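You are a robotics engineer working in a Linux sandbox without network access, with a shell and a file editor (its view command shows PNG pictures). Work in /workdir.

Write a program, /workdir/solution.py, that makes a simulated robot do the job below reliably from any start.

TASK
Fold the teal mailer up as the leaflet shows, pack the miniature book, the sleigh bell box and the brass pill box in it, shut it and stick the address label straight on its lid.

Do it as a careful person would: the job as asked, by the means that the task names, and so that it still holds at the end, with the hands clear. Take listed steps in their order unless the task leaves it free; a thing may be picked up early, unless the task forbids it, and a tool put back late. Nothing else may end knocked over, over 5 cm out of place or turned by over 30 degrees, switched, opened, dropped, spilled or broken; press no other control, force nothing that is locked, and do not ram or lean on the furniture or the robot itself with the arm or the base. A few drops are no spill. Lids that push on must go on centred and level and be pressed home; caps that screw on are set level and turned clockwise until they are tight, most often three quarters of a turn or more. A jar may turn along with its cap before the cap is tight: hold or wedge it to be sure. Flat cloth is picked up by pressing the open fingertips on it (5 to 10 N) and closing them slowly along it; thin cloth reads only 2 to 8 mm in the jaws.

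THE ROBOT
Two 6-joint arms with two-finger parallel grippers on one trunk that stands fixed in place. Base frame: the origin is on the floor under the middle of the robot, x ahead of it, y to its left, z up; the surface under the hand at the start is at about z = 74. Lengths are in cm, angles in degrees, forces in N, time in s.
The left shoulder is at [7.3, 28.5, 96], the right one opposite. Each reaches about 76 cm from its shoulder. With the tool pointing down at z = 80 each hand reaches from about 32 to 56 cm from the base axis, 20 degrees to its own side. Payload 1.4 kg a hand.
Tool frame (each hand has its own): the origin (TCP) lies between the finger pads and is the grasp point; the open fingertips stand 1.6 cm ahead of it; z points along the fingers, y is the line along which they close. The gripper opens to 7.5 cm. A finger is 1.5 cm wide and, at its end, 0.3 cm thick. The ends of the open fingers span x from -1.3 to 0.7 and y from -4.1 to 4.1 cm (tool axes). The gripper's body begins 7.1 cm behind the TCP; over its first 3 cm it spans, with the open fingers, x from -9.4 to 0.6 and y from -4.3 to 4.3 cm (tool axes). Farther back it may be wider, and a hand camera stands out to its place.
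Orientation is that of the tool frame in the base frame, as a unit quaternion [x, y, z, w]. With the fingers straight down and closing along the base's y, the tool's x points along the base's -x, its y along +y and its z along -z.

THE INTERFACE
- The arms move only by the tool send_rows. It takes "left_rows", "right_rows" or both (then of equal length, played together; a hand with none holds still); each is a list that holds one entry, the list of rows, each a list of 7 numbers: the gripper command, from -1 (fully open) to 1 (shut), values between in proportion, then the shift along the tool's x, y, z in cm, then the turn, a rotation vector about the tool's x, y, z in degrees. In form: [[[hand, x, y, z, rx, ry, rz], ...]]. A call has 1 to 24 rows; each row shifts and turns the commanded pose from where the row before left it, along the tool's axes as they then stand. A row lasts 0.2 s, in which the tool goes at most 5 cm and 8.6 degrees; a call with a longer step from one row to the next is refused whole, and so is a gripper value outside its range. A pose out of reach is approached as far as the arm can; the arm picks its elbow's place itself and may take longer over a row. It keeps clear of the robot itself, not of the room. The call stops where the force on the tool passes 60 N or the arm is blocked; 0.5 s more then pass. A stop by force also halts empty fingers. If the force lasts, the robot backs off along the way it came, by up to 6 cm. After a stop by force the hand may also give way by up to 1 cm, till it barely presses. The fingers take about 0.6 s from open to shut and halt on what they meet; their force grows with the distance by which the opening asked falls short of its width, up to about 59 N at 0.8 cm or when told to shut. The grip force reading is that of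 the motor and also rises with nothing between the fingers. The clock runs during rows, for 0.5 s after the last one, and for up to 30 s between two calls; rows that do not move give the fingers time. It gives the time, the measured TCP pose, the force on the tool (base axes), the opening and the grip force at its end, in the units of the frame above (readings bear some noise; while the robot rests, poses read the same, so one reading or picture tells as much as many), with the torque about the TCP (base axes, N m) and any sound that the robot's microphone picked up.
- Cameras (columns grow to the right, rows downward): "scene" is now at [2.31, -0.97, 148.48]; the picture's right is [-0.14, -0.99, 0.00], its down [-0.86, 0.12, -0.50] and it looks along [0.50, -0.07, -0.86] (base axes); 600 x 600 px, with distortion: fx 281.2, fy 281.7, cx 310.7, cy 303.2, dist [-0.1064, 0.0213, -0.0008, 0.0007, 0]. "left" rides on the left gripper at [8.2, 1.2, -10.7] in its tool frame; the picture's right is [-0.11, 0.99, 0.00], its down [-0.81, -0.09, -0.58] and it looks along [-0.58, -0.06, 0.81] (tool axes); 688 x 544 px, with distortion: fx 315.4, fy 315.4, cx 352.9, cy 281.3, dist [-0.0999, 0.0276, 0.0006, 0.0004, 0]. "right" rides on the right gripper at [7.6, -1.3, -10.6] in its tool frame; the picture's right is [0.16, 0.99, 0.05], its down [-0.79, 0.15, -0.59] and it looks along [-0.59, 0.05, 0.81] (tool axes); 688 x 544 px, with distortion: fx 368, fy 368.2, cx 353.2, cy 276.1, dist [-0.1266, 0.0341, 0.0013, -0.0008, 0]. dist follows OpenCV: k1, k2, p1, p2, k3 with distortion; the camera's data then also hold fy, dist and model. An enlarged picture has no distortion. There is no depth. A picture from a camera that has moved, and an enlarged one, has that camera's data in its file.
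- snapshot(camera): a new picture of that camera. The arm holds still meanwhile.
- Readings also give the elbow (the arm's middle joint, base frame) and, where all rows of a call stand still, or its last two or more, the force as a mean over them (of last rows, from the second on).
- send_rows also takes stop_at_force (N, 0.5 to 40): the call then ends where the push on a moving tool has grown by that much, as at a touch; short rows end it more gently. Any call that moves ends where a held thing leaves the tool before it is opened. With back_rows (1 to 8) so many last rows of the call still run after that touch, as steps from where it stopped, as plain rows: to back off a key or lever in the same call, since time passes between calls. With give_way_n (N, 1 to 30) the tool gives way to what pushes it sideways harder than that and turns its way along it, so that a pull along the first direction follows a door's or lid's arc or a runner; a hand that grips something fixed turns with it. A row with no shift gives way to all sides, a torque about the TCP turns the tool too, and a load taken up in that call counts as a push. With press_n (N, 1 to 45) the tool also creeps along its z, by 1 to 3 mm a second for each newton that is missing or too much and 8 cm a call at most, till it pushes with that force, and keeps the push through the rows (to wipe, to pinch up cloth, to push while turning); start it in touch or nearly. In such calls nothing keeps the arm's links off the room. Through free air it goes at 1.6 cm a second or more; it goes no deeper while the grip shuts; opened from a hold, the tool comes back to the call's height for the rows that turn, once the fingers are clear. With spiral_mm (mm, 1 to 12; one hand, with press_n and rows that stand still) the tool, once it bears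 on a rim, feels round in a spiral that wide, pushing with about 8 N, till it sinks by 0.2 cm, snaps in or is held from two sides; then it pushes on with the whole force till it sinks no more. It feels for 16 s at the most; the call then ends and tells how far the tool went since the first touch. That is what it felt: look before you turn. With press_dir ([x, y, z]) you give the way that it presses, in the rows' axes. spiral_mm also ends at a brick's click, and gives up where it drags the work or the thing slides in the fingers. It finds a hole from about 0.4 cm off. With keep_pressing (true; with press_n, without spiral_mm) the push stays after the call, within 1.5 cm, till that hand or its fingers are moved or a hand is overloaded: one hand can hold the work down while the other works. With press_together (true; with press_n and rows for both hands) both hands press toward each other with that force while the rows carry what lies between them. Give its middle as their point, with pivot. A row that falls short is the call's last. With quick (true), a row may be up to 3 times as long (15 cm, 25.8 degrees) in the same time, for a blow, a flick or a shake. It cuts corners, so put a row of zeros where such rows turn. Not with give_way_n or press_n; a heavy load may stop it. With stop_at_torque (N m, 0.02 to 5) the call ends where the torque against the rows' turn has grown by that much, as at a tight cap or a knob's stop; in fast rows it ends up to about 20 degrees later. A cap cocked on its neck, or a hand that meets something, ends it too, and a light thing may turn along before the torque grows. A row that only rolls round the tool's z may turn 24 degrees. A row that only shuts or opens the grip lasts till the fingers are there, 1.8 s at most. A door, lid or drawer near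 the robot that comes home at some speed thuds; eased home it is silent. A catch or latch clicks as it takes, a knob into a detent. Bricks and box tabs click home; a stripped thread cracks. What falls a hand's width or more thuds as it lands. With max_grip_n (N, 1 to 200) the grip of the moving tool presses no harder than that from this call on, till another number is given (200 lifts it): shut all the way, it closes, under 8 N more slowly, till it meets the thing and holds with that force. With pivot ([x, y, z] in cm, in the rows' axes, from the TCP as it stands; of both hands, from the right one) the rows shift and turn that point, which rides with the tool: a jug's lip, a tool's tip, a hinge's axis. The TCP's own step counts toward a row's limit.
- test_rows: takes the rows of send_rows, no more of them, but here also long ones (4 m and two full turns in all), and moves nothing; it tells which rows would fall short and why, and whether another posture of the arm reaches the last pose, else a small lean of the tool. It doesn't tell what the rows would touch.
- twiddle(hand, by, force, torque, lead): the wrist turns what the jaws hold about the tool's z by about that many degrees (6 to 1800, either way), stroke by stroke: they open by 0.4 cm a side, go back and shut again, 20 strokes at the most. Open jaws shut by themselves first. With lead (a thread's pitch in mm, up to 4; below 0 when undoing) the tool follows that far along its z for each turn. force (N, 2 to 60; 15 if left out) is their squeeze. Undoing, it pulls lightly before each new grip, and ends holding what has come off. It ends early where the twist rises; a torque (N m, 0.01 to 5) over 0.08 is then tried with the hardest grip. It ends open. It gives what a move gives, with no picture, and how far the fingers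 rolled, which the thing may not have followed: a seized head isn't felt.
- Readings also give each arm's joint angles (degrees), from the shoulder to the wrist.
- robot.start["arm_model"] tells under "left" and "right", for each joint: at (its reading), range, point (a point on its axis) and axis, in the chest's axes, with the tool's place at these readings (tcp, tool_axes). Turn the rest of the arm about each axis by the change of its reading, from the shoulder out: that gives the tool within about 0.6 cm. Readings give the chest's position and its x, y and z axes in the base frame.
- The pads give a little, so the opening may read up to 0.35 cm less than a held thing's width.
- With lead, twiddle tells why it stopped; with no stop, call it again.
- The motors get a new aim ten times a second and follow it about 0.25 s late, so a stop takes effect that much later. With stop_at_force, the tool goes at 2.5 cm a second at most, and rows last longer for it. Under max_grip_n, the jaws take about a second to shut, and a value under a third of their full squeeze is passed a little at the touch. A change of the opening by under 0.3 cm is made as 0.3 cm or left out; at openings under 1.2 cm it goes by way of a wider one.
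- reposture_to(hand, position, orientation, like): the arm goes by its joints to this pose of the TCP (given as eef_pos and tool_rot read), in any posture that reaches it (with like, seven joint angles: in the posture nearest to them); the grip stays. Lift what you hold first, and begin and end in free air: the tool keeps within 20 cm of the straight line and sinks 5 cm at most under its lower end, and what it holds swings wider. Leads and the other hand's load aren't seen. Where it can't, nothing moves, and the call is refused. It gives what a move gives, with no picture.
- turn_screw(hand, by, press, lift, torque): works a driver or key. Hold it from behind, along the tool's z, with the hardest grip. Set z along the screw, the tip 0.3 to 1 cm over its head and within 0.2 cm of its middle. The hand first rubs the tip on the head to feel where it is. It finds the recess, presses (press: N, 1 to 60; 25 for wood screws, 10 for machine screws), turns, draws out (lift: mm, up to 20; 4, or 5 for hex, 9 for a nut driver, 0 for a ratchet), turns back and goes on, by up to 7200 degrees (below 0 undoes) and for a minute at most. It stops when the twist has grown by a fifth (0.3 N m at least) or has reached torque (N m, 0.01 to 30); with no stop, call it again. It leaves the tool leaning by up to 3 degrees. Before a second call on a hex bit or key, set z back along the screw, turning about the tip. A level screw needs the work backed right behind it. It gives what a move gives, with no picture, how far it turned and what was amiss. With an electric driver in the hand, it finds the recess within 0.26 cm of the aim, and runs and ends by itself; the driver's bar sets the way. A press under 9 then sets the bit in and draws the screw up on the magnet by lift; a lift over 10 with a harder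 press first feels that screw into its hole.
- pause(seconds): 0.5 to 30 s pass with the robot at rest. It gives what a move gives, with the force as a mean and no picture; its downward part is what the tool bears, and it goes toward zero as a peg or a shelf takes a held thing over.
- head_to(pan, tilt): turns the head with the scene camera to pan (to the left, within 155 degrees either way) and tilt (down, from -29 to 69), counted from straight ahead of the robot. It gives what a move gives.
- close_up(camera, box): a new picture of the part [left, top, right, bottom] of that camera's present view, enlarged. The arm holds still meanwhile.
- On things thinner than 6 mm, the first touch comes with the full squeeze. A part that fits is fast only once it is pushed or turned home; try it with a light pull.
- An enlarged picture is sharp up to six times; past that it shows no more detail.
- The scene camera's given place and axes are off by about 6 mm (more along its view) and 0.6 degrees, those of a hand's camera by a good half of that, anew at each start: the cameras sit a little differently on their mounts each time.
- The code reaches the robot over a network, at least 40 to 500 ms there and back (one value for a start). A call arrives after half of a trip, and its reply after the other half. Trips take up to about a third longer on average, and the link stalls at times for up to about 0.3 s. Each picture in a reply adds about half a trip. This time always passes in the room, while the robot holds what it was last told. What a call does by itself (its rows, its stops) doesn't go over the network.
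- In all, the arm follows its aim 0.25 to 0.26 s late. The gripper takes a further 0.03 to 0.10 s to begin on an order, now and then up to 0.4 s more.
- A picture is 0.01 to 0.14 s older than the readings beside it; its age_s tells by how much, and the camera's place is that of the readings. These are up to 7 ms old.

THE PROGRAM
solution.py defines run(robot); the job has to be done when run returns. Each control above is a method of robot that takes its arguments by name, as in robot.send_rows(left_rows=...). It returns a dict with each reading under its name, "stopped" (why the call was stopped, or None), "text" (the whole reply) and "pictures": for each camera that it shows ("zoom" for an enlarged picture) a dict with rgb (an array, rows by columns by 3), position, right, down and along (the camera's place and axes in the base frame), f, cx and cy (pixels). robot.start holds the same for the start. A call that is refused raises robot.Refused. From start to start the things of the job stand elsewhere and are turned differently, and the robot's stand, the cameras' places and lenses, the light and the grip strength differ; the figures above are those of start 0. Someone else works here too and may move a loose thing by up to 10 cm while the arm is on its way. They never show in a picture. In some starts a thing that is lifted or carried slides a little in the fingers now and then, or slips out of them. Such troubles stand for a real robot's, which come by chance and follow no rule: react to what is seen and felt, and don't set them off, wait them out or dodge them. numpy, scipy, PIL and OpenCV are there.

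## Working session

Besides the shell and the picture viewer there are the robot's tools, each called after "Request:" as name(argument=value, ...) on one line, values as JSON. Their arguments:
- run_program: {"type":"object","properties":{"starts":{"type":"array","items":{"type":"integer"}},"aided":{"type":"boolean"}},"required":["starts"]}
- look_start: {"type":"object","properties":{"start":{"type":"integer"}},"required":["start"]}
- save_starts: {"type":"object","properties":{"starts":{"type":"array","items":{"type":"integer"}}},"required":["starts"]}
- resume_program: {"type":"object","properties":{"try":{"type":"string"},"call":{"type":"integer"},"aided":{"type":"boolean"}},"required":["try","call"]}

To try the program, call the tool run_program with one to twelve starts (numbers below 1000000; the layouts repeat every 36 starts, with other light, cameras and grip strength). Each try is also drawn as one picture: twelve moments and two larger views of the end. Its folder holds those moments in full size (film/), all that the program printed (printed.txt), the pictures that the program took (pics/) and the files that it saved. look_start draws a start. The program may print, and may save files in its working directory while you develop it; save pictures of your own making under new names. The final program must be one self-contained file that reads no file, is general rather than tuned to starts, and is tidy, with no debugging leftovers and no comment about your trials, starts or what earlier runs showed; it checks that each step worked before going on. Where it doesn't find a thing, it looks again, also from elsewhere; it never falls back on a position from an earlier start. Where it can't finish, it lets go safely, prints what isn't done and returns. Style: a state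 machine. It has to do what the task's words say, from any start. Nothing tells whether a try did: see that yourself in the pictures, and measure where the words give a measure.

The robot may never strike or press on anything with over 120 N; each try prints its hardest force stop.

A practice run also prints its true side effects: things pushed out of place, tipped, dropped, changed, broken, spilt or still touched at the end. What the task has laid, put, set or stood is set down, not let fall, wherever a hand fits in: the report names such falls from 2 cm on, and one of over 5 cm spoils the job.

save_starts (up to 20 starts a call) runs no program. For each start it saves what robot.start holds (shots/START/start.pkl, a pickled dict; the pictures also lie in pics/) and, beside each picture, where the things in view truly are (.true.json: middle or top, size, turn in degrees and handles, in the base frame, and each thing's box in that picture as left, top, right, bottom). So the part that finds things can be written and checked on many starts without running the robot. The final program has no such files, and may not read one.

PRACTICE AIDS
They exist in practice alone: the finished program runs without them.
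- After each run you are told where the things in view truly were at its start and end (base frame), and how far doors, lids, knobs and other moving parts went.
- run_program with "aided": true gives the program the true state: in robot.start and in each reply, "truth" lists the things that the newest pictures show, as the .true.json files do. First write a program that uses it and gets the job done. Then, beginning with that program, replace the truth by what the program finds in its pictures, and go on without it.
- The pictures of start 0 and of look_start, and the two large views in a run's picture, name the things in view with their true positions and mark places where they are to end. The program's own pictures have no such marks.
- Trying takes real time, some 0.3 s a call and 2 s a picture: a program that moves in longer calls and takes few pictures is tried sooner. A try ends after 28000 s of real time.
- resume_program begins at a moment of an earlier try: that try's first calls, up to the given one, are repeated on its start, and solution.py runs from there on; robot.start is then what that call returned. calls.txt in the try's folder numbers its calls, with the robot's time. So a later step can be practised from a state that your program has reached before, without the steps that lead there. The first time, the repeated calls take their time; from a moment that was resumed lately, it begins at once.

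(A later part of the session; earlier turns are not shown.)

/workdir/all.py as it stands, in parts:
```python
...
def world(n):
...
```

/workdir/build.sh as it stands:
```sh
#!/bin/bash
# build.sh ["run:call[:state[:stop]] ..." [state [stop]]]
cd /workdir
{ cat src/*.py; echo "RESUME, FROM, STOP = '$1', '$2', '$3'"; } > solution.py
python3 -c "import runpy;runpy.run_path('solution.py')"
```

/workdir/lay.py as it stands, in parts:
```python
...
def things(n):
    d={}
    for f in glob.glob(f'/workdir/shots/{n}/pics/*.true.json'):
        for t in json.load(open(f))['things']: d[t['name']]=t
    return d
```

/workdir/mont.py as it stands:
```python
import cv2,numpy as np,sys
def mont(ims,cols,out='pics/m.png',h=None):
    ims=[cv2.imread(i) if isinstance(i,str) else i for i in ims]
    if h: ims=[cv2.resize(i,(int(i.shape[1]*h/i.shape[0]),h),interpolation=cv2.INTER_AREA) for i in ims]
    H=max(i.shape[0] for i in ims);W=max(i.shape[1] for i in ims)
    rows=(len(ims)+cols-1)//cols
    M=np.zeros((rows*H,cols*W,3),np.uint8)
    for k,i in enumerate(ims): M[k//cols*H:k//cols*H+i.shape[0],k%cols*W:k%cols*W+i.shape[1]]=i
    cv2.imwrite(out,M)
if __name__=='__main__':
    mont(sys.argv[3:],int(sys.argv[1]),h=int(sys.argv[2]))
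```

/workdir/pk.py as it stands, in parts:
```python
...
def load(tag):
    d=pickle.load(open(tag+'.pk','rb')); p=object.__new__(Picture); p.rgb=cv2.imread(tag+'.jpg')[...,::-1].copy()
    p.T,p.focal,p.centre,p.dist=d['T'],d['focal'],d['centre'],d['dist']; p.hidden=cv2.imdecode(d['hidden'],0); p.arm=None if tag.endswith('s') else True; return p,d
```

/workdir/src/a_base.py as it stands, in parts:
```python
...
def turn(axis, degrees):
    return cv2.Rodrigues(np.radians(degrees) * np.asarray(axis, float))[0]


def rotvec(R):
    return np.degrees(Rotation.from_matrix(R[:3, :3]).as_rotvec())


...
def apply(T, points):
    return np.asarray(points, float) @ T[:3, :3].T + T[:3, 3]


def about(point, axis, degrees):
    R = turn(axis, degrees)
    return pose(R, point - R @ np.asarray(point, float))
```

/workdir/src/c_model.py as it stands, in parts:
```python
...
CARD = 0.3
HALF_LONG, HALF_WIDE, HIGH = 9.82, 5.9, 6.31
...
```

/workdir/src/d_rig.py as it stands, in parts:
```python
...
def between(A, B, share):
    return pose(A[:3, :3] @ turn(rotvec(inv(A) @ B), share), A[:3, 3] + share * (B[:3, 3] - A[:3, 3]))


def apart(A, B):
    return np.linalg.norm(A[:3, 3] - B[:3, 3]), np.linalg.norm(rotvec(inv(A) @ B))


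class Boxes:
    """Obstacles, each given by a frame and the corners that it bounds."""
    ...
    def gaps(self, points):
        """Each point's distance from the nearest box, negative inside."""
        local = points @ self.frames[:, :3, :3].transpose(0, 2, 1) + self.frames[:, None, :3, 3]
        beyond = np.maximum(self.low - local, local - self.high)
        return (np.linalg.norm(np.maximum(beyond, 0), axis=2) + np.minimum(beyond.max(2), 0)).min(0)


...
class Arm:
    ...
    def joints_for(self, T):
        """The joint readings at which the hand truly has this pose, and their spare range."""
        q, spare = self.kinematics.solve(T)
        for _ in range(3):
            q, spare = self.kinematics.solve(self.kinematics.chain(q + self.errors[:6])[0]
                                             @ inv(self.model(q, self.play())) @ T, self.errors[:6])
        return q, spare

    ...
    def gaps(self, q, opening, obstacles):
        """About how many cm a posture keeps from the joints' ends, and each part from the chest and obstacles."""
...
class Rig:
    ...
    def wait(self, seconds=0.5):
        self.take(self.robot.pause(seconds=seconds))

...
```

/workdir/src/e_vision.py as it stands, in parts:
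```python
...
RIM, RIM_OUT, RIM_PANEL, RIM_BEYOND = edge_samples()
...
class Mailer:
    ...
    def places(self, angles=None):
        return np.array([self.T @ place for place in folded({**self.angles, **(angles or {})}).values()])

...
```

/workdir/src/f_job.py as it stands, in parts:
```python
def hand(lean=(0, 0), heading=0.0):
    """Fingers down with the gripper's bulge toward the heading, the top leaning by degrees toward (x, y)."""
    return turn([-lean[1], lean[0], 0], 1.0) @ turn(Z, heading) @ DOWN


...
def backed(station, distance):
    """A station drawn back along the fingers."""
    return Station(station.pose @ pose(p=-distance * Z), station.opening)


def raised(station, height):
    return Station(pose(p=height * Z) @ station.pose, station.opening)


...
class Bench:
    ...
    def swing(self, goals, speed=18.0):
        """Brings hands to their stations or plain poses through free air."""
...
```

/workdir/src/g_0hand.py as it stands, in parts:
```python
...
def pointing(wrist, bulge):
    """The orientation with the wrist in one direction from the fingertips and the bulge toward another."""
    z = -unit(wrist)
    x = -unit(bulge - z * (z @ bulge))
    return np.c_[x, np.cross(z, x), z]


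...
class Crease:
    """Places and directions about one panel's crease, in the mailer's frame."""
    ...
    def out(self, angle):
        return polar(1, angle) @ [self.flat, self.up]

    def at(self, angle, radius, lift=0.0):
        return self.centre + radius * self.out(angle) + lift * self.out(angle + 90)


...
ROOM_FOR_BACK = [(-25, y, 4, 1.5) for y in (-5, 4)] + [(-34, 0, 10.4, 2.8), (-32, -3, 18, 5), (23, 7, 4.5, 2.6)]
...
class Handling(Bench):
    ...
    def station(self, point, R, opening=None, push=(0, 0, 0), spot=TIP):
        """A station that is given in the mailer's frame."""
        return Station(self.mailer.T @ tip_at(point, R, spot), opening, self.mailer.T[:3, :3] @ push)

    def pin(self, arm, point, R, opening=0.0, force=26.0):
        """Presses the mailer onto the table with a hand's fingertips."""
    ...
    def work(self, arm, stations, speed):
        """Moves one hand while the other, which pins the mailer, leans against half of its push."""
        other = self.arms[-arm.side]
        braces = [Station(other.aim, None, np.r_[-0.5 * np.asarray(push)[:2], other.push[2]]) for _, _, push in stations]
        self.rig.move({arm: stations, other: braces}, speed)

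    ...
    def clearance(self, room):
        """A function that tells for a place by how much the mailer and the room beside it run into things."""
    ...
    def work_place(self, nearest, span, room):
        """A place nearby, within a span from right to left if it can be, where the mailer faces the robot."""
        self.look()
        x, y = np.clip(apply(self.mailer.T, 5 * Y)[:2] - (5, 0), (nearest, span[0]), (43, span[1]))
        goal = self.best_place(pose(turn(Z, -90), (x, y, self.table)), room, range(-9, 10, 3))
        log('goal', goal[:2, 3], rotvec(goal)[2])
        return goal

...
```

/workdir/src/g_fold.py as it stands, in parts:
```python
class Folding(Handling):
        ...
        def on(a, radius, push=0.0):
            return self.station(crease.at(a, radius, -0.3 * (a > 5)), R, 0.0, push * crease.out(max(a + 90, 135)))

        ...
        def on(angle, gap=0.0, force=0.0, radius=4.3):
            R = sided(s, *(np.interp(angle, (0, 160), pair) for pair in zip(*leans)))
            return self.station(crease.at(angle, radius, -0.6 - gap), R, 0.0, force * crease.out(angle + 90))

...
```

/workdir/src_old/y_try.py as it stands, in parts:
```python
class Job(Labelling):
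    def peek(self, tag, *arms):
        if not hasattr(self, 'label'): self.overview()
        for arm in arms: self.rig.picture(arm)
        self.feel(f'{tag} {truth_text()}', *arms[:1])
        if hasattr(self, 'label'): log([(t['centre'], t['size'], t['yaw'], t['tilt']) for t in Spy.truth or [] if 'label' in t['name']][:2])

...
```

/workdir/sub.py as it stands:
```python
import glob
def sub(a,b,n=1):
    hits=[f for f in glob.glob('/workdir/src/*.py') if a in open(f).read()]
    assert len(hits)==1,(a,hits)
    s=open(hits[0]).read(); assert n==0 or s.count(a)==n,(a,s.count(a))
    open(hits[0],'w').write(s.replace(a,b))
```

View /workdir/pics/m.png

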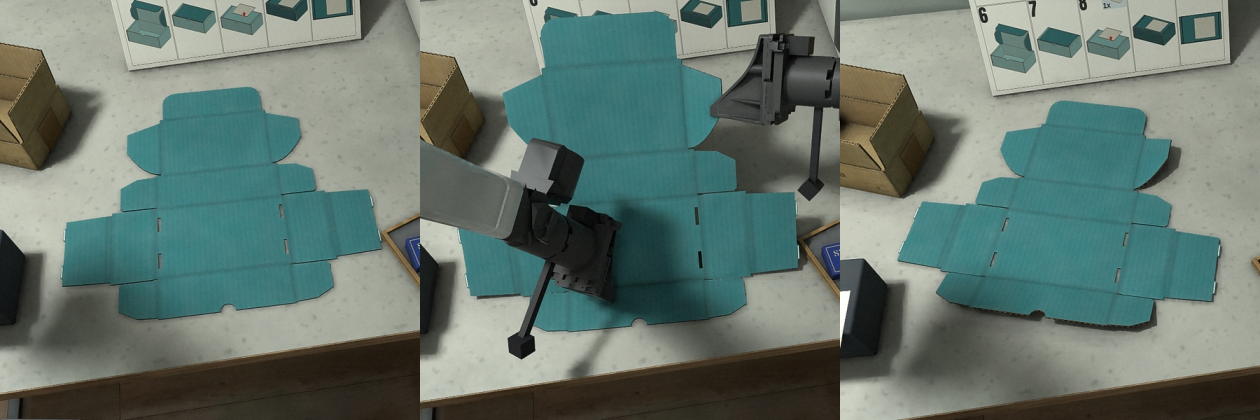

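```bash
cd /workdir && cat all.py; cat lay.py | head -40; grep -n "^TRAY" src/*.py
```

```text
"""all.py layouts [first last] : kinematic run of the whole chain on the true layouts"""
from dry import *
import dry,grid
from lay import things
worst=grid.worst; _c=grid._clear
def clear3(Ts,ops,real=True):
    r=_c(Ts,ops,real)
    if real:
        for n in HANDS:
            a,t=spheres(n,Ts[n],ops[n])
            for k,b in S.JOB.fixtures.items():
                d=Boxes([b]).gaps(a[:,:3])-a[:,3]
                if d.min()<r.get('fix',(99,))[0]: r['fix']=(d.min(),n[0]+t[d.argmin()]+'/'+k)
    return r
grid._clear=clear3
def world(n):
    T=things(n); M=T['teal mailer']; dz=74-(M['centre'][2]-.15)
    P=lambda t,z=None:pose(turn(Z,t['yaw']),(*t['centre'][:2],t['centre'][2]+dz if z is None else z))
    j,r=setup(*M['centre'][:2],M['yaw']); r.quiet=True
    s=pickle.load(open(f'shots/{n}/start.pkl','rb')); p=Picture(s['pictures']['scene']); z=74-dz
    for h in HANDS: p.hide(Arm(s,h).solids())
    if 'address label' in T: j.label=P(T['address label'])
    else: j.label=pose(p=dz*Z)@match_label(p,pose(p=(42,28,z+7.5)),36,.4,range(-180,1,10))[0]
    j.fixtures['feeder']=j.label,np.vstack([FEEDER,LABEL])
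    if 'order tray' in T: t=T['order tray']; j.fixtures['tray']=P(t,74),block(*[(-a/2,a/2) for a in t['size'][:2]],(0,2.4))
    C,m=find_carton(p,pose(p=(64,34,z)))
    if m>.45: j.fixtures['carton']=pose(p=dz*Z)@C,CARTON
    for a in j.arms.values(): a.pushing=lambda a=a:a.push
    j.is_shut=lambda:(j.swing({j.rig.right: j.station((13.5,-2,5),sided(1,45,0,180),OPEN)}),j.withdraw(1))
    j.find_label=lambda p:True; j.rig.picture=lambda *a,**k:None
    return j,r
def peel(j):
    arm=j.rig.left; at=partial(j.on_label,j.label); j.plan_pinch([j.mailer.T]); j.swing({arm:at(-6,3,4.)})
    j.rig.move({arm:[at(-5,-1.8,4.),at(-3.2,-1.8,4.),at(-2.4,.3,4.),at(-1.8,.35),at(-4,9)]}); j.label_on_lid=lambda:j.mailer.T@ON_LID
W,E,R1,B=grid.W,grid.E,grid.R1,grid.B
AFTER={'crease the':dict(front=22),'raise the front':dict(front=82),"lid's wing":dict(Wr=27),'back wall':dict(W,Wr=5),'right ears':dict(FEr=92,BEr=92),'left ears':dict(E,front=82,back=81),'right side':R1,'left side':B,'right wing':dict(Wr=95),'left wing':dict(Wl=95),'tuck':dict(tuck=51),'lower':dict(lid=35)}
if __name__=='__main__':
  for n in eval(sys.argv[1]):
    j,r=world(n); st_=j.states(); out=[]; goals=[]
    for k,(name,state) in enumerate(st_.items()):
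        if k<4: continue
        worst.clear(); e=''
        moving=any(w in name for w in('ready','square','room','turn the'))
        if moving or len(sys.argv)<3 or any(w in name for w in sys.argv[2].split(',')):
          try:
            if name=='pack the book': grid.stow(j)
            elif name.startswith('peel'): peel(j)
            elif not name.startswith('pack'): state.action()
          except Trouble as t:
            e=f'X{[f.lineno for f in traceback.extract_tb(t.__traceback__) if f.name not in("move","follow","swing","work","both")][-1]} '+str(t)[4]+str(t)[str(t).find('['):-1].replace('.','').replace('  ',' ')+' '
            w=dict(worst); j.rest(*j.arms.values()); worst.clear(); worst.update(w)
        e+=' '.join(f'{k}={v[0]:.1f}({v[1] if k!="joint" else v[1][0]}:{v[2]})' for k,v in worst.items() if v[0]<{'joint':0,'card':-.2 if name not in('lower the lid','shut the lid') else -2,'table':.3,'hh':2 if name!='shut the lid' else 1,'chest':2.2,'fix':.3 if 'peel' not in name else -.8}[k])
        if e: out.append(f'   {name[-16:]}: {e}')
        for key,a in AFTER.items():
            if key in name and not moving: j.mailer.angles.update({m:v for m in NAMES for k,v in a.items() if k in (nm(m),nm(m)[:-1])})
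        if moving: goals.append(f'({j.mailer.T[0,3]:.0f},{j.mailer.T[1,3]:.0f},{rotvec(j.mailer.T)[2]:.0f})')
    print(n,*goals); print('\n'.join(out),end='\n'*bool(out),flush=True)
import json,glob
def things(n):
    d={}
    for f in glob.glob(f'/workdir/shots/{n}/pics/*.true.json'):
        for t in json.load(open(f))['things']: d[t['name']]=t
    return d
src/e_vision.py:325:TRAY = block((-6.8, 6.8), (-11.6, 11.6), (0, 1.2))
```

```bash
cd /workdir && cat > e.py <<'EOF'
from sub import sub
sub('''        rim = [(*apply(places[k], point), 1.2) for point, k in zip(RIM[::5], RIM_PANEL[::5])]
        balls = np.array([ball for ball in rim if math.hypot(*ball[:2]) > 10] + list(room))
''','''        rim = [(*apply(places[k], point), 1.8) for point, k in zip(RIM[::5], RIM_PANEL[::5]) if math.hypot(*point[:2]) > 10]
        balls = np.array(rim + list(room))
        weights = np.repeat([2.0, 1.0], [len(rim), len(room)])
''')
sub('''            overlap = np.max([np.minimum(''','''            overlap = weights * np.max([np.minimum(''')
sub('''        tipped = about(-HALF_WIDE * Y, X, tip)
        place = tipped @ places["wing", 1]
        R = place[:3, :3] @ pointing(turn(Z, skew) @ X, Y)
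        point, push = apply(place, (14.05 - depth, 18.6, CARD / 2)), push * (tipped @ places["lid"])[:3, 2]
        return max((self.station(point, turn(Z, -swerve) @ R, opening, push) for swerve in range(0, 25, 3)),
                   key=lambda station: min(self.rig.right.joints_for(station.pose)[1], 8))
''','''        R = places["wing", 1][:3, :3] @ pointing(turn(Z, skew) @ X, Y)
        point = apply(places["wing", 1], (14.05 - depth, 18.6, CARD / 2))
        R = max((turn(Z, -swerve) @ R for swerve in range(0, 25, 3)),
                key=lambda R: min(self.rig.right.joints_for(self.station(point, R).pose)[1], 8))
        tipped = about(-HALF_WIDE * Y, X, tip)
        return self.station(apply(tipped, point), tipped[:3, :3] @ R, opening, push * (tipped @ places["lid"])[:3, 2])
''')
EOF
python3 e.py; ./build.sh; sed -n '/^def setup/,$p' dry.py | head -40; python3 - <<'EOF'
from lay import things
import pickle
print(things(30)['order tray'])
s,d=pickle.load(open('runs/089_start30/ck121.pkl','rb')); print(d['fixtures']['tray'][1].max(0))
EOF
```

```text
def setup(x=40,y=0,yaw=-90,angles={}):
    S.log=lambda *a:None; r=Fake(); j=S.JOB=Job(r); j.mailer=Mailer(pose(turn(Z,yaw),(x,y,74))); j.dry=True
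    j.mailer.angles.update({n:v for n in NAMES for k,v in angles.items() if k in (nm(n),nm(n)[:-1])})
    r.quiet=True; j.rest(*j.arms.values()); r.quiet=False
    for f in ('peek','look','feel'): setattr(j,f,lambda *a,**k:None)
    return j,r
if __name__=='__main__':
    a=sys.argv; j,r=setup(*map(float,a[2:5]),angles=eval('dict('+a[5]+')') if len(a)>5 else {})
    for s in a[1].split(','):
        print('--',s)
        try: eval('j.'+s+('' if '(' in s else '()'))
        except Trouble as e: print([f.lineno for f in traceback.extract_tb(e.__traceback__)][2:-1],e)
    print('time',round(r.t))
{'name': 'order tray', 'centre': [46.4, -25.3, 75.4], 'size': [13.3, 24.6, 1.2], 'yaw': 30.0, 'tilt': 0, 'foot_top_z': [74.8, 76.0]}
[ 6.8 11.6  2.4]
```

```bash
cd /workdir && cat > t.py <<'EOF'
from all import *
for n in range(36):
    j,r=world(n); T0=j.mailer.T
    g=j.work_place(39.5,(-3,5),ROOM_FOR_BACK)
    def gap(T): return min((Boxes([(f,np.vstack([c+99*Z,c-99*Z]))]).gaps(apply(T,RIM)).min(),k[0]) for k,(f,c) in j.fixtures.items())
    sw=min(gap(between(T0,g,s)) for s in np.linspace(0,1,9)) if apart(T0,g)[1]<=40 else (9,'')
    print(n,'(%.0f %.0f %.0f)'%(*g[:2,3],rotvec(g)[2]),'%.1f%s'%gap(g),'%.1f%s'%sw,'%.0f'%j.clearance(ROOM_FOR_BACK)(g),end=' | ' if n%3<2 else '\n')
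EOF
python3 t.py
```

```text
0 (43 -3 -90) 7.3t 9.0 0 | 1 (40 -8 -90) 1.7c 1.7c 0 | 2 (40 -2 -90) 1.8t 1.8t 0
3 (40 -3 -90) 3.6t 0.6t 0 | 4 (43 2 -87) 1.3t 0.6t 0 | 5 (42 5 -90) 7.8f 0.6f 0
6 (40 6 -90) 2.1t 9.0 0 | 7 (40 -2 -90) 4.7t 4.7t 0 | 8 (40 2 -90) 5.9f 5.5f 0
9 (40 13 -90) 1.6t 1.4t 0 | 10 (40 -8 -90) 3.4t 2.1t 0 | 11 (40 5 -90) 17.3f 9.0 0
12 (43 -3 -90) 3.1f 3.1f 0 | 13 (40 5 -90) 13.4f 9.7f 0 | 14 (40 5 -90) 15.7f 10.1f 0
15 (42 -0 -90) 3.4t 3.4t 0 | 16 (40 -7 -90) 3.9f 9.0 0 | 17 (43 3 -90) 7.1t 6.9t 0
18 (43 10 -90) 2.7t 2.7t 0 | 19 (42 1 -90) 3.2t 9.0 0 | 20 (43 1 -90) 4.0f 0.6c 0
21 (43 -1 -90) 1.6t 9.0 0 | 22 (41 1 -90) 7.3t 5.9c 0 | 23 (40 5 -90) 18.2f 9.0 0
24 (40 3 -90) 2.5t 9.0 0 | 25 (40 3 -90) 12.7f 9.6f 0 | 26 (40 -3 -90) 11.6f 11.6f 0
27 (40 -8 -90) 3.7f 3.7f 0 | 28 (43 -3 -90) 9.4f 9.4f 0 | 29 (40 -0 -90) 4.9f 4.9f 0
30 (44 13 -90) 1.5t 1.5t 0 | 31 (40 16 -90) 3.4t 1.9t 0 | 32 (40 2 -90) 3.9f 2.2f 0
33 (40 -3 -90) 2.4t 0.4t 0 | 34 (40 -12 -90) 2.4f 0.6f 0 | 35 (40 4 -90) 3.3t 2.2t 0
```

```bash
cd /workdir && ./build.sh "088_start6:225 086_start34:75 086_start30:76 086_start20:75" && cat > ly <<'EOF'
#!/bin/bash
# ly run_start [from [to [width]]] : very compact log
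cd /workdir; ./lx $1 ${2:-0} ${3:-9999} ${4:-130} | grep -vE '\] (skim|up |touch|pushed|goal|plan|way|left |right )' 
EOF
chmod +x ly
```

```text
(no output)
```

Request:
resume_program(try="088_start6", call=225, aided=true)

```text
start 6: the program ran to its end; ended at 587 s after 80 calls; force stops 0; side effects: none; picture: runs/090_start6/film.png
truly, at the start (base frame, cm): teal mailer middle [43.9, 19.7, 73.3], turned 171.0 degrees; miniature book middle [31.1, -23.9, 74.6], turned 177.0 degrees; teal mailer inside top [43.8, 19.3, 73.4], turned 171.0 degrees; sleigh bell box middle [46.6, -26.5, 74.8], turned 81.0 degrees; brass pill box middle [38.7, -23.4, 74.7], turned -108.0 degrees; address label middle [37.2, 44.4, 80.6], turned -67.0 degrees; teal mailer right back ear middle [30.5, 12.8, 73.3], turned to 0.0 degrees (shut 90.0, open 0.0); teal mailer right outer wall middle [31.1, 21.8, 73.3], turned to -0.0 degrees (shut 90.0, open 0.0); teal mailer right wall top middle [27.6, 22.4, 73.3], turned to -0.0 degrees (shut 90.0, open 0.0); teal mailer right inner wall middle [24.3, 22.9, 73.3], turned to 0.0 degrees (shut 90.0, open 0.0); teal mailer right lid wing middle [30.1, 3.7, 73.3], turned to 0.0 degrees (shut 90.0, open 0.0); teal mailer back wall middle [42.4, 10.7, 73.3], turned to -0.0 degrees (shut 90.0, open 0.0); teal mailer right front ear middle [33.4, 30.4, 73.3], turned to -0.0 degrees (shut 90.0, open 0.0); order tray middle [38.2, -26.2, 73.8], turned -101.0 degrees; teal mailer lid middle [41.0, 2.0, 73.3], turned to -0.0 degrees (shut 90.0, open 0.0); teal mailer front wall middle [45.4, 28.6, 73.3], turned to 0.0 degrees (shut 90.0, open 0.0)
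truly, at the end (base frame, cm): teal mailer middle [39.8, 5.9, 73.3], turned -93.0 degrees; miniature book middle [31.1, -23.9, 74.6], turned 177.0 degrees; teal mailer inside top [40.2, 5.9, 73.4], turned -93.0 degrees; sleigh bell box middle [46.6, -26.5, 74.8], turned 81.0 degrees; brass pill box middle [38.7, -23.4, 74.7], turned -108.0 degrees; address label middle [37.2, 44.4, 80.6], turned -67.0 degrees; label feeder middle [40.6, 45.9, 76.9], turned -67.0 degrees; order tray middle [38.2, -26.2, 73.8], turned -101.0 degrees; teal mailer left inner wall middle [41.0, 25.8, 73.4], turned to -0.0 degrees (shut 90.0, open 0.0); mailing carton right flap middle [61.1, 49.6, 82.5], turned to 5.0 degrees (shut -90.0, open 60.0); teal mailer left front ear middle [32.4, 18.5, 75.3], turned to 0.0 degrees (shut 90.0, open 0.0); teal mailer left wall top middle [40.8, 22.4, 73.4], turned to -0.0 degrees (shut 90.0, open 0.0); mailing carton back flap middle [62.7, 39.1, 82.9], turned to 4.0 degrees (shut -90.0, open 60.0); teal mailer left outer wall middle [40.6, 18.9, 73.3], turned to 0.5 degrees (shut 90.0, open 0.0)
truly, parts that move: teal mailer right back ear turns from 90 (shut) to 0 (open) degrees: 0 at the start, 0 to 0.2 on the way, 0.2 at the end; teal mailer right outer wall turns from 90 (shut) to 0 (open) degrees: -0 at the start, -0 to 0.8 on the way, 0.5 at the end; teal mailer right wall top turns from 90 (shut) to 0 (open) degrees: -0 at the start, -0 to -0 on the way, -0 at the end; teal mailer right inner wall turns from 90 (shut) to 0 (open) degrees: 0 at the start, 0 to 0 on the way, -0 at the end; teal mailer right lid wing turns from 90 (shut) to 0 (open) degrees: 0 at the start, 0 to 61.6 on the way, 28.7 at the end; teal mailer back wall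 turns from 90 (shut) to 0 (open) degrees: -0 at the start, -0 to 7.5 on the way, -0 at the end; teal mailer right front ear turns from 90 (shut) to 0 (open) degrees: -0 at the start, -0 to -0 on the way, 0 at the end; teal mailer lid turns from 90 (shut) to 0 (open) degrees: -0 at the start, -0.6 to 2.1 on the way, 0.1 at the end
Not done: raise the front wall
```

```bash
cd /workdir && ./ly 090_start6
```

```text
[225] STATE raise the front wall 
[234] over front=41 @39.8,6.0,-93 | [3.6 -1.3 3.1] [-0.3 0.3 -1.1] 0.0
[240] LOOK [39.9 5.8] -93.2 front=42 395/405 @39.8,6.0,-93
[241] STATE lay the blank ready 
[243] STATE lift the lid's wing 
[244] LOOK [39.9 5.8] -93.2 front=42 back=0 Wr=29 399/405 @39.8,6.0,-93
[245] STATE crease the front wall 
[246] STATE raise the front wall 1
[255] over front=41 @39.8,6.0,-93 | [3.7 -1.1 3. ] [-0.1 0.6 -1.1] 0.0
[261] LOOK [39.8 5.8] -93.2 front=42 398/405 @39.8,6.0,-93
[262] STATE lay the blank ready 
[264] STATE lift the lid's wing 
[265] LOOK [39.8 5.8] -93.2 front=42 back=0 Wr=29 400/405 @39.8,6.0,-93
[266] STATE crease the front wall 
[267] STATE raise the front wall 2
[276] over front=41 @39.8,6.0,-93 | [3.9 -0.9 2.9] [-0. 0.6 -1.2] 0.0
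[282] LOOK [39.8 5.8] -93.2 front=42 402/406 @39.8,5.9,-93
[283] STATE lay the blank ready 
[285] STATE lift the lid's wing 
[286] LOOK [39.9 5.8] -93.2 front=42 back=0 Wr=29 398/406 @39.8,5.9,-93
[287] STATE crease the front wall 
[288] STATE raise the front wall 3
[297] over front=41 @39.8,5.9,-93 | [4. -0.7 2.8] [-0.1 0.7 -1.3] 0.0
[303] LOOK [39.8 5.7] -93.2 front=42 398/405 @39.8,5.9,-93
[305] END cpu 5.78
```

```bash
cd /workdir && sed -n '226,240p' runs/090_start6/calls.txt | tr '\n' ';'; python3 mont.py 2 460 runs/090_start6/p234_s.jpg runs/090_start6/p255_s.jpg; grep -h "over " runs/086_start34/log.txt
```

```text
226 352.5 s send_rows;227 352.6 s close_up;228 354.3 s send_rows;229 357.3 s send_rows;230 362.0 s send_rows;231 363.9 s send_rows;232 369.4 s send_rows;233 370.9 s send_rows;234 371.0 s close_up;235 386.7 s pause;236 390.5 s send_rows;237 394.9 s send_rows;238 398.8 s send_rows;239 402.5 s send_rows;240 402.6 s close_up;[515] over front=137 FEl=-5 FEr=-5 @42.7,-8.3,-103 | [ 2.  -2.1  3.8] [-0.4  2.6 -4.2] 0.0
[615] STATE roll the right side over 
```

View /workdir/pics/m.png

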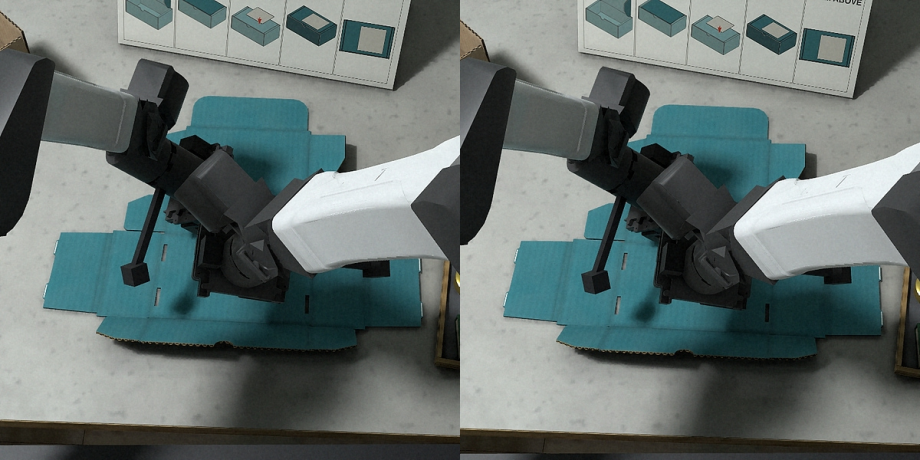

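```bash
cd /workdir && cat > e.py <<'EOF'
from sub import sub
sub('''        def on(a, radius, push=0.0):
            return self.station(crease.at(a, radius, -0.3 * (a > 5)), R, 0.0, push * crease.out(max(a + 90, 135)))

        if self.mailer.angles["front"] <= 68:
            self.pin(self.rig.left, (1, 4.5), hand((-40, -3), 75), force=24)
            self.swing({arm: on(27, 8.1)})
            self.work(arm, [on(15, 7.5), on(1, 7.1), on(1, 6.3)], 4)
            self.work(arm, [on(12, 5.9, 4), on(22, 5.7, 6), *(on(a, 5.4, 6.5) for a in (35, 50, 70)),
                            *(on(a, 5.2, 5 + self.attempt) for a in (90, 105, 120, 130, 141))], 3)
            self.peek('over', arm)
            self.rig.wait(15)
            self.work(arm, [on(a, 5.0) for a in range(140, 59, -20)] + [backed(on(60, 5.0), 5)], 6)
''','''        def on(a, gap=0.0, push=0.0):
            shaft, overlap = max(a, 74), np.interp(a, (70, 130), (2.1, 1.1))
            point = crease.at(a, 6.24) - overlap * crease.out(shaft) - 0.35 * crease.out(shaft + 90) - gap * Y
            return self.station(np.r_[point[:2], max(point[2], 0.3)], R, 0.0, push * crease.out(max(a + 90, 140)))

        if start <= 68:
            self.pin(self.rig.left, (1, 4.5), hand((-40, -3), 75), force=24)
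            self.swing({arm: raised(on(start, 1.5), 4)})
            self.work(arm, [on(start, 1.2), on(start)], 4)
            self.work(arm, [on(a, push=5.5 + 0.5 * self.attempt) for a in np.linspace(start + 3, 141, 11)], 3)
            self.peek('over', arm)
            self.rig.wait(15)
            self.work(arm, [on(a) for a in range(140, 59, -20)] + [backed(on(60), 5)], 6)
''')
sub('''        arm, crease, R = self.rig.right, Crease("front", {}, 2.5), hand((20, -16), 180)
''','''        arm, start = self.rig.right, self.mailer.angles["front"]
        crease, R = Crease("front", {}, 2.5), hand((20, -16), 180)
''')
EOF
python3 e.py; ./build.sh "088_start6:225 086_start34:75 086_start30:76 086_start20:75"; python3 all.py "6,30,34" "raise the front"
```

```text
6 (40,6,-90) (40,6,-90) (40,6,-90) (40,8,-90) (40,1,-90) (40,4,-90) (40,4,-90) (40,4,-90)
30 (44,13,-90) (44,13,-90) (44,13,-90) (43,15,-90) (43,3,-90) (43,10,-90) (43,5,-90) (43,5,-90)
34 (40,-12,-90) (40,-12,-90) (40,-12,-90) (40,-12,-90) (40,-23,-90) (40,-7,-90) (40,-7,-90) (42,0,-103)
   box to the label: card=-1.3(Rbody/lid:1251)
```

Request:
resume_program(try="088_start6", call=225, aided=true)

```text
start 6: the program ran to its end; ended at 1031 s after 355 calls; force stops 0; side effects: none; picture: runs/091_start6/film.png
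truly, at the start (base frame, cm): teal mailer middle [43.9, 19.7, 73.3], turned 171.0 degrees; miniature book middle [31.1, -23.9, 74.6], turned 177.0 degrees; teal mailer inside top [43.8, 19.3, 73.4], turned 171.0 degrees; sleigh bell box middle [46.6, -26.5, 74.8], turned 81.0 degrees; brass pill box middle [38.7, -23.4, 74.7], turned -108.0 degrees; address label middle [37.2, 44.4, 80.6], turned -67.0 degrees; teal mailer right back ear middle [30.5, 12.8, 73.3], turned to 0.0 degrees (shut 90.0, open 0.0); teal mailer right outer wall middle [31.1, 21.8, 73.3], turned to -0.0 degrees (shut 90.0, open 0.0); teal mailer right wall top middle [27.6, 22.4, 73.3], turned to -0.0 degrees (shut 90.0, open 0.0); teal mailer right inner wall middle [24.3, 22.9, 73.3], turned to 0.0 degrees (shut 90.0, open 0.0); teal mailer right lid wing middle [30.1, 3.7, 73.3], turned to 0.0 degrees (shut 90.0, open 0.0); teal mailer back wall middle [42.4, 10.7, 73.3], turned to -0.0 degrees (shut 90.0, open 0.0); teal mailer right front ear middle [33.4, 30.4, 73.3], turned to -0.0 degrees (shut 90.0, open 0.0); order tray middle [38.2, -26.2, 73.8], turned -101.0 degrees; teal mailer lid middle [41.0, 2.0, 73.3], turned to -0.0 degrees (shut 90.0, open 0.0); teal mailer front wall middle [45.4, 28.6, 73.3], turned to 0.0 degrees (shut 90.0, open 0.0)
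truly, at the end (base frame, cm): teal mailer middle [40.6, 7.1, 73.3], turned -91.0 degrees; miniature book middle [31.1, -23.9, 74.6], turned 177.0 degrees; teal mailer inside top [41.0, 7.1, 73.4], turned -91.0 degrees; sleigh bell box middle [46.6, -26.5, 74.8], turned 81.0 degrees; brass pill box middle [38.7, -23.4, 74.7], turned -108.0 degrees; address label middle [37.2, 44.4, 80.6], turned -67.0 degrees; label feeder middle [40.6, 45.9, 76.9], turned -67.0 degrees; order tray middle [38.2, -26.2, 73.8], turned -101.0 degrees; teal mailer left inner wall middle [40.9, 27.0, 73.3], turned to 0.2 degrees (shut 90.0, open 0.0); mailing carton right flap middle [61.1, 49.6, 82.5], turned to 5.0 degrees (shut -90.0, open 60.0); teal mailer left wall top middle [40.8, 23.6, 73.3], turned to 0.0 degrees (shut 90.0, open 0.0); teal mailer left front ear middle [36.4, 17.2, 76.9], turned to 78.2 degrees (shut 90.0, open 0.0); mailing carton back flap middle [62.7, 39.1, 82.9], turned to 4.0 degrees (shut -90.0, open 60.0); teal mailer left lid wing middle [51.0, 18.0, 84.6], turned to 0.1 degrees (shut 90.0, open 0.0); teal mailer left outer wall middle [40.8, 20.1, 73.3], turned to 0.1 degrees (shut 90.0, open 0.0); teal mailer left back ear middle [45.3, 16.4, 77.1], turned to 93.1 degrees (shut 90.0, open 0.0)
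truly, parts that move: teal mailer right back ear turns from 90 (shut) to 0 (open) degrees: 0 at the start, -3.9 to 159.3 on the way, 93.2 at the end; teal mailer right outer wall turns from 90 (shut) to 0 (open) degrees: -0 at the start, -0.3 to 4.3 on the way, 0 at the end; teal mailer right wall top turns from 90 (shut) to 0 (open) degrees: -0 at the start, -0.4 to 10.7 on the way, -0.1 at the end; teal mailer right inner wall turns from 90 (shut) to 0 (open) degrees: 0 at the start, -0.3 to 10.3 on the way, 0.1 at the end; teal mailer right lid wing turns from 90 (shut) to 0 (open) degrees: 0 at the start, -12.7 to 28.9 on the way, 5.7 at the end; teal mailer back wall turns from 90 (shut) to 0 (open) degrees: -0 at the start, -0 to 79.5 on the way, 69 at the end; teal mailer right front ear turns from 90 (shut) to 0 (open) degrees: -0 at the start, -1.6 to 150.8 on the way, 88 at the end; teal mailer lid turns from 90 (shut) to 0 (open) degrees: -0 at the start, -0.2 to 4.7 on the way, 0.2 at the end
Trouble trying to roll the right side over: a panel does not come up from the table
Trouble trying to roll the right side over: a panel does not come up from the table
Trouble trying to roll the right side over: a panel does not come up from the table
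Trouble trying to roll the right side over: a panel does not come up from the table
Not done: roll the right side over
```

```bash
cd /workdir && ./ly 091_start6
```

```text
[225] STATE raise the front wall 
[234] over front=135 @39.8,6.0,-93 | [2.7 -2.3 3.7] [-0.4 4.4 -5.2] 0.0
[240] LOOK [40. 5.8] -93.2 front=80 556/585 @39.8,6.0,-93
[241] STATE raise the back wall 
[249] pinched front=80 Wr=29 @39.8,6.0,-93 | [11.4 18.6 1.7] [-0.1 -0.1 -0.2] 0.24
[251] 78 front=80 back=80 lid=5 Wr=15 @39.8,6.0,-93 | [11.7 6.7 12.2] [0.5 -2.8 1.4] 0.27
[261] 139 BEl=-4 BEr=-4 Wr=-12 @39.8,6.1,-94 tilt2 | [11.8 -3.3 8.7] [-1.2 -0.9 -1.9] 0.27
[268] LOOK [39.9 5.9] -93.8 front=80 back=79 Wr=7 534/569 back:0/8 @39.7,6.1,-94
[269] STATE make room for the right ears 
[271] STATE fold the right ears in 
[289] LOOK [39.9 5.9] -93.8 front=74 back=68 FEr=89 BEr=94 519/569 back:1/13 @39.8,6.1,-94
[290] STATE make room for the left ears 
[292] STATE fold the left ears in 
[310] LOOK [39.9 5.9] -93.8 front=75 back=70 FEl=95 BEl=94 546/615 back:2/15 @39.8,6.1,-94
[311] STATE make room for the right side 
[320] STATE roll the right side over 
[321] LOOK [40.6 7.1] -90.6 FEl=96 BEl=94 FEr=89 BEr=94 530/604 @40.4,7.3,-91
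[322] LOOK [40.6 7.1] -90.6 Or=-1 Tr=1 Ir=2 528/604 @40.4,7.3,-91
[335] pry 22 front=75 back=69 @40.4,7.3,-91 | [17. -0.6 3.7] [-2.1 0.8 -1.7] 5.49
[338] LOOK [40.6 7.1] -90.6 Or=-1 Tr=1 Ir=0 517/620 @40.4,7.3,-91
[347] pry 21 front=75 back=69 @40.5,7.3,-91 | [16.8 -0.8 3.8] [-1.9 0.5 -2.3] 5.49
[350] LOOK [40.7 7.1] -90.7 Or=-2 Tr=1 Ir=1 528/620 @40.5,7.3,-91
[359] pry 21 front=75 back=69 @40.5,7.3,-91 | [16.4 -0.8 3.7] [-1.6 0.5 -1.3] 5.49
[362] LOOK [40.7 7.1] -90.7 Or=-1 Tr=1 Ir=0 521/624 @40.5,7.3,-91
[373] pry 29 front=75 back=69 @40.5,7.3,-91 | [16.4 -0.9 4.7] [-2. 0.6 -1.9] 5.49
[376] LOOK [40.7 7.1] -90.6 Or=-1 Tr=1 Ir=-0 530/621 @40.5,7.3,-91
[385] pry 19 front=75 back=69 @40.5,7.3,-91 | [16.3 -0.7 3.8] [-2. 0.6 -1.8] 5.49
[388] LOOK [40.7 7.1] -90.6 Or=-2 Tr=1 Ir=0 525/621 @40.5,7.3,-91
[388] TROUBLE ['first_side:1537', 'lift_flap:1450', 'pry_up:1183'] a panel does not come up from the table
[393] STATE make room for the right side 
[395] STATE roll the right side over 1
[396] LOOK [40.7 7.1] -90.6 FEl=95 BEl=94 FEr=89 BEr=94 534/605 @40.5,7.3,-91
[397] LOOK [40.7 7.1] -90.6 Or=-2 Tr=2 Ir=1 537/605 @40.5,7.3,-91
[407] pry 3 front=75 back=69 @40.5,7.3,-91 | [15.4 -0.1 2.2] [-0.9 0.5 -1.5] 5.49
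[410] LOOK [40.7 7.1] -90.6 Or=-2 Tr=2 Ir=0 527/627 @40.5,7.3,-91
[416] pry 2 front=75 back=69 @40.5,7.3,-91 | [13.8 0.3 2.8] [-1.1 0.3 -2.1] 5.49
[419] LOOK [40.7 7.1] -90.7 Or=-2 Tr=2 Ir=0 523/626 @40.5,7.3,-91
[428] pry 22 front=75 back=69 @40.5,7.3,-91 | [16.5 -0.8 4. ] [-2.1 0.6 -2. ] 5.49
[431] LOOK [40.7 7.1] -90.7 Or=-1 Tr=2 Ir=0 528/629 @40.5,7.3,-91
[437] pry 2 front=75 back=69 @40.5,7.3,-91 | [12.3 0.5 3.2] [-1.6 0.5 -2.5] 5.49
[440] LOOK [40.7 7.1] -90.7 Or=-2 Tr=2 Ir=0 521/628 @40.5,7.2,-91
[446] pry 2 front=75 back=69 @40.5,7.2,-91 | [12.2 0.6 3.3] [-1.4 0.5 -2.3] 5.49
[449] LOOK [40.7 7. ] -90.7 Or=-2 Tr=2 Ir=0 524/628 @40.5,7.2,-91
[449] TROUBLE ['first_side:1537', 'lift_flap:1450', 'pry_up:1183'] a panel does not come up from the table
[454] STATE make room for the right side 
[456] STATE roll the right side over 2
[457] LOOK [40.7 7. ] -90.6 FEl=93 BEl=94 FEr=89 BEr=94 544/610 @40.5,7.2,-91
[458] LOOK [40.7 7. ] -90.6 Or=-2 Tr=2 Ir=1 539/610 @40.5,7.2,-91
[468] pry 3 front=74 back=69 @40.5,7.2,-91 | [15.6 -0.1 2. ] [-0.8 0.3 -0.8] 5.49
[471] LOOK [40.7 7. ] -90.7 Or=-2 Tr=2 Ir=1 519/628 @40.5,7.2,-91
[480] pry 22 front=75 back=69 @40.5,7.2,-91 | [16.9 -0.5 4. ] [-2. 0.3 -2.4] 5.49
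[483] LOOK [40.7 7. ] -90.7 Or=-1 Tr=1 Ir=0 518/629 @40.5,7.2,-91
[492] pry 21 front=75 back=69 @40.5,7.2,-91 | [16.4 -0.6 4.2] [-2.4 0.5 -2.7] 5.49
[495] LOOK [40.7 7. ] -90.7 Or=-1 Tr=1 Ir=0 526/628 @40.5,7.2,-91
[504] pry 21 front=75 back=69 @40.6,7.2,-91 | [16.9 -1. 3.9] [-2.2 0.4 -2.1] 5.49
[507] LOOK [40.8 7. ] -90.6 Or=-2 Tr=2 Ir=0 523/623 @40.6,7.2,-91
[513] pry 2 front=75 back=69 @40.6,7.2,-91 | [12.5 0.5 3.2] [-1.5 0.3 -2.4] 5.49
[516] LOOK [40.8 7. ] -90.6 Or=-2 Tr=2 Ir=0 527/627 @40.6,7.2,-91
[516] TROUBLE ['first_side:1537', 'lift_flap:1450', 'pry_up:1183'] a panel does not come up from the table
[521] STATE make room for the right side 
[523] STATE roll the right side over 3
[524] LOOK [40.7 7. ] -90.6 FEl=90 BEl=93 FEr=89 BEr=94 497/559 @40.6,7.2,-91
[525] LOOK [40.7 7. ] -90.6 Or=-1 Tr=1 Ir=1 502/560 @40.6,7.2,-91
[535] pry 3 front=73 back=69 @40.6,7.2,-91 | [16. -0. 2.] [-0.8 0.1 -0.7] 5.49
[538] LOOK [40.8 7. ] -90.6 Or=-2 Tr=1 Ir=0 489/595 @40.6,7.2,-91
[544] pry 2 front=73 back=69 @40.6,7.2,-91 | [14.4 0.2 2.5] [-1. 0. -1.] 5.49
[547] LOOK [40.8 7. ] -90.6 Or=-2 Tr=2 Ir=0 488/593 @40.6,7.2,-91
[553] pry 2 front=73 back=69 @40.6,7.2,-91 | [12.9 0.3 3. ] [-1.4 0.1 -1.7] 5.49
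[556] LOOK [40.8 7. ] -90.6 Or=-2 Tr=1 Ir=0 499/594 @40.6,7.2,-91
[562] pry 2 front=73 back=69 @40.6,7.1,-91 | [12.7 0.5 3.2] [-1.6 0.3 -2.3] 5.49
[565] LOOK [40.8 6.9] -90.6 Or=-2 Tr=2 Ir=0 492/593 @40.6,7.1,-91
[571] pry 2 front=73 back=69 @40.6,7.1,-91 | [12.8 0.5 3.3] [-1.9 0.2 -2.8] 5.49
[574] LOOK [40.8 6.9] -90.6 Or=-1 Tr=1 Ir=0 493/594 @40.6,7.1,-91
[574] TROUBLE ['first_side:1537', 'lift_flap:1450', 'pry_up:1183'] a panel does not come up from the table
[580] END cpu 27.38
```

```bash
cd /workdir && ./lx 091_start6 323 373 110 | grep -v LOOK; ./lx 091_start6 398 416 110| grep -v LOOK; grep -h "touch\|camera" runs/087_start6/log.txt runs/086_start6/log.txt | cut -c1-120; grep -n "truth" -r runs/091_start6/*.txt -l; sed -n '/^def spheres/,/add(.carr/p' dry.py | tail -3
```

```text
[330] pushed | [19.8 -0.6 0.5] [-4.5 0.3 -1.8] 5.52
[331] up 0.5 3 | [19.7 -0.6 1.3] [-5.8 0.3 -2. ] 5.52
[332] up 0.5 10 | [19.6 -0.6 2. ] [-5.7 0.4 -2.3] 5.52
[333] up 1.1 16 | [19.5 -0.5 2.7] [-6. 0.4 -2.5] 5.52
[334] up 1.7 22 | [17. -0.6 3.7] [-2.1 0.8 -1.7] 5.49
[335] pry 22 front=75 back=69 @40.4,7.3,-91 | [17. -0.6 3.7] [-2.1 0.8 -1.7] 5.49
[342] pushed | [19.7 -0.8 0.5] [-5.7 0.6 -1.8] 5.52
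[343] up 0.5 2 | [19.6 -0.8 1.3] [-7.2 0.3 -2.1] 5.55
[344] up 0.5 9 | [19.5 -0.8 2. ] [-6.8 0.1 -2.1] 5.52
[345] up 1.1 14 | [19.4 -0.8 2.7] [-7.1 0.2 -2.8] 5.55
[346] up 1.1 21 | [16.8 -0.8 3.8] [-1.9 0.5 -2.3] 5.49
[347] pry 21 front=75 back=69 @40.5,7.3,-91 | [16.8 -0.8 3.8] [-1.9 0.5 -2.3] 5.49
[354] pushed | [19.7 -0.7 0.5] [-7.1 0.5 -1.9] 5.55
[355] up 0.5 2 | [19.6 -0.7 1.3] [-8.6 0.5 -2.2] 5.55
[356] up 0.5 8 | [19.5 -0.7 2. ] [-8.9 0.1 -2.8] 5.55
[357] up 0.5 15 | [19.4 -0.7 2.7] [-8.4 0.2 -3.4] 5.55
[358] up 1.1 21 | [16.4 -0.8 3.7] [-1.6 0.5 -1.3] 5.49
[359] pry 21 front=75 back=69 @40.5,7.3,-91 | [16.4 -0.8 3.7] [-1.6 0.5 -1.3] 5.49
[366] pushed | [19.7 -0.7 0.5] [-7. 0.5 -1.6] 5.55
[367] up 0.5 1 | [19.6 -0.7 1.3] [-8.6 0.4 -2.1] 5.55
[368] up 0.5 8 | [19.5 -0.7 2. ] [-8.9 0.2 -2.8] 5.55
[369] up 0.5 14 | [19.4 -0.7 2.5] [-8.5 -0. -2.9] 5.55
[370] up 1.1 19 | [19.3 -0.7 3.1] [-7.6 -0. -2.9] 5.52
[371] up 1.7 24 | [19.1 -0.7 3.7] [-6.9 0.1 -2.8] 5.52
[372] up 2.3 29 | [16.4 -0.9 4.7] [-2. 0.6 -1.9] 5.49
[373] pry 29 front=75 back=69 @40.5,7.3,-91 | [16.4 -0.9 4.7] [-2. 0.6 -1.9] 5.49
[405] pushed | [18. -0.4 0.9] [-0.8 0.6 -1.5] 5.49
[406] up 0.5 3 | [15.4 -0.1 2.2] [-0.9 0.5 -1.5] 5.49
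[407] pry 3 front=75 back=69 @40.5,7.3,-91 | [15.4 -0.1 2.2] [-0.9 0.5 -1.5] 5.49
[414] pushed | [17.3 -0.3 1.1] [-0.9 0.5 -1.2] 5.49
[415] up 0.5 2 | [13.8 0.3 2.8] [-1.1 0.3 -2.1] 5.49
[416] pry 2 front=75 back=69 @40.5,7.3,-91 | [13.8 0.3 2.8] [-1.1 0.3 -2.1] 5.49
[80] touch [ 0.23 -0.11]
[100] touch [ 0.13 -0.12]
[120] touch [-0.01 -0.05]
[139] touch [ 0.   -0.13]
[159] touch [-0.01 -0.07]
[287] touch [-0.01 -0.12]
[306] touch [-0.05 -0.15]
[39] 10 camera [-0.38 -0.02  0.41] zeros [ 0.2 -0.3 -0.7 -2.8  1.  -0.7]
[73] 9 camera [ 0.25  0.31 -0.1 ] zeros [ 0.1  0.6  0.   2.7 -0.3  0.5]
        for d,w,t in ((.15,1.0,.25),(.8,1.6,.3),(1.6,2.2,.4),(2.3,2.8,.5),(3,3.4,.65),(4,4.5,1.0),(5,6,1.4),(6,8.5,1.8)):
            add('fing',line((.62-t/2,s*(opening+t)/2,1.6-d),(.62-w+t/2,s*(opening+t)/2,1.6-d),t/2,int(w)+1))
        add('carr',line((-.5,s*(opening/2+1),-6),(-8.3,s*(opening/2+1),-6),1.1,6))
```

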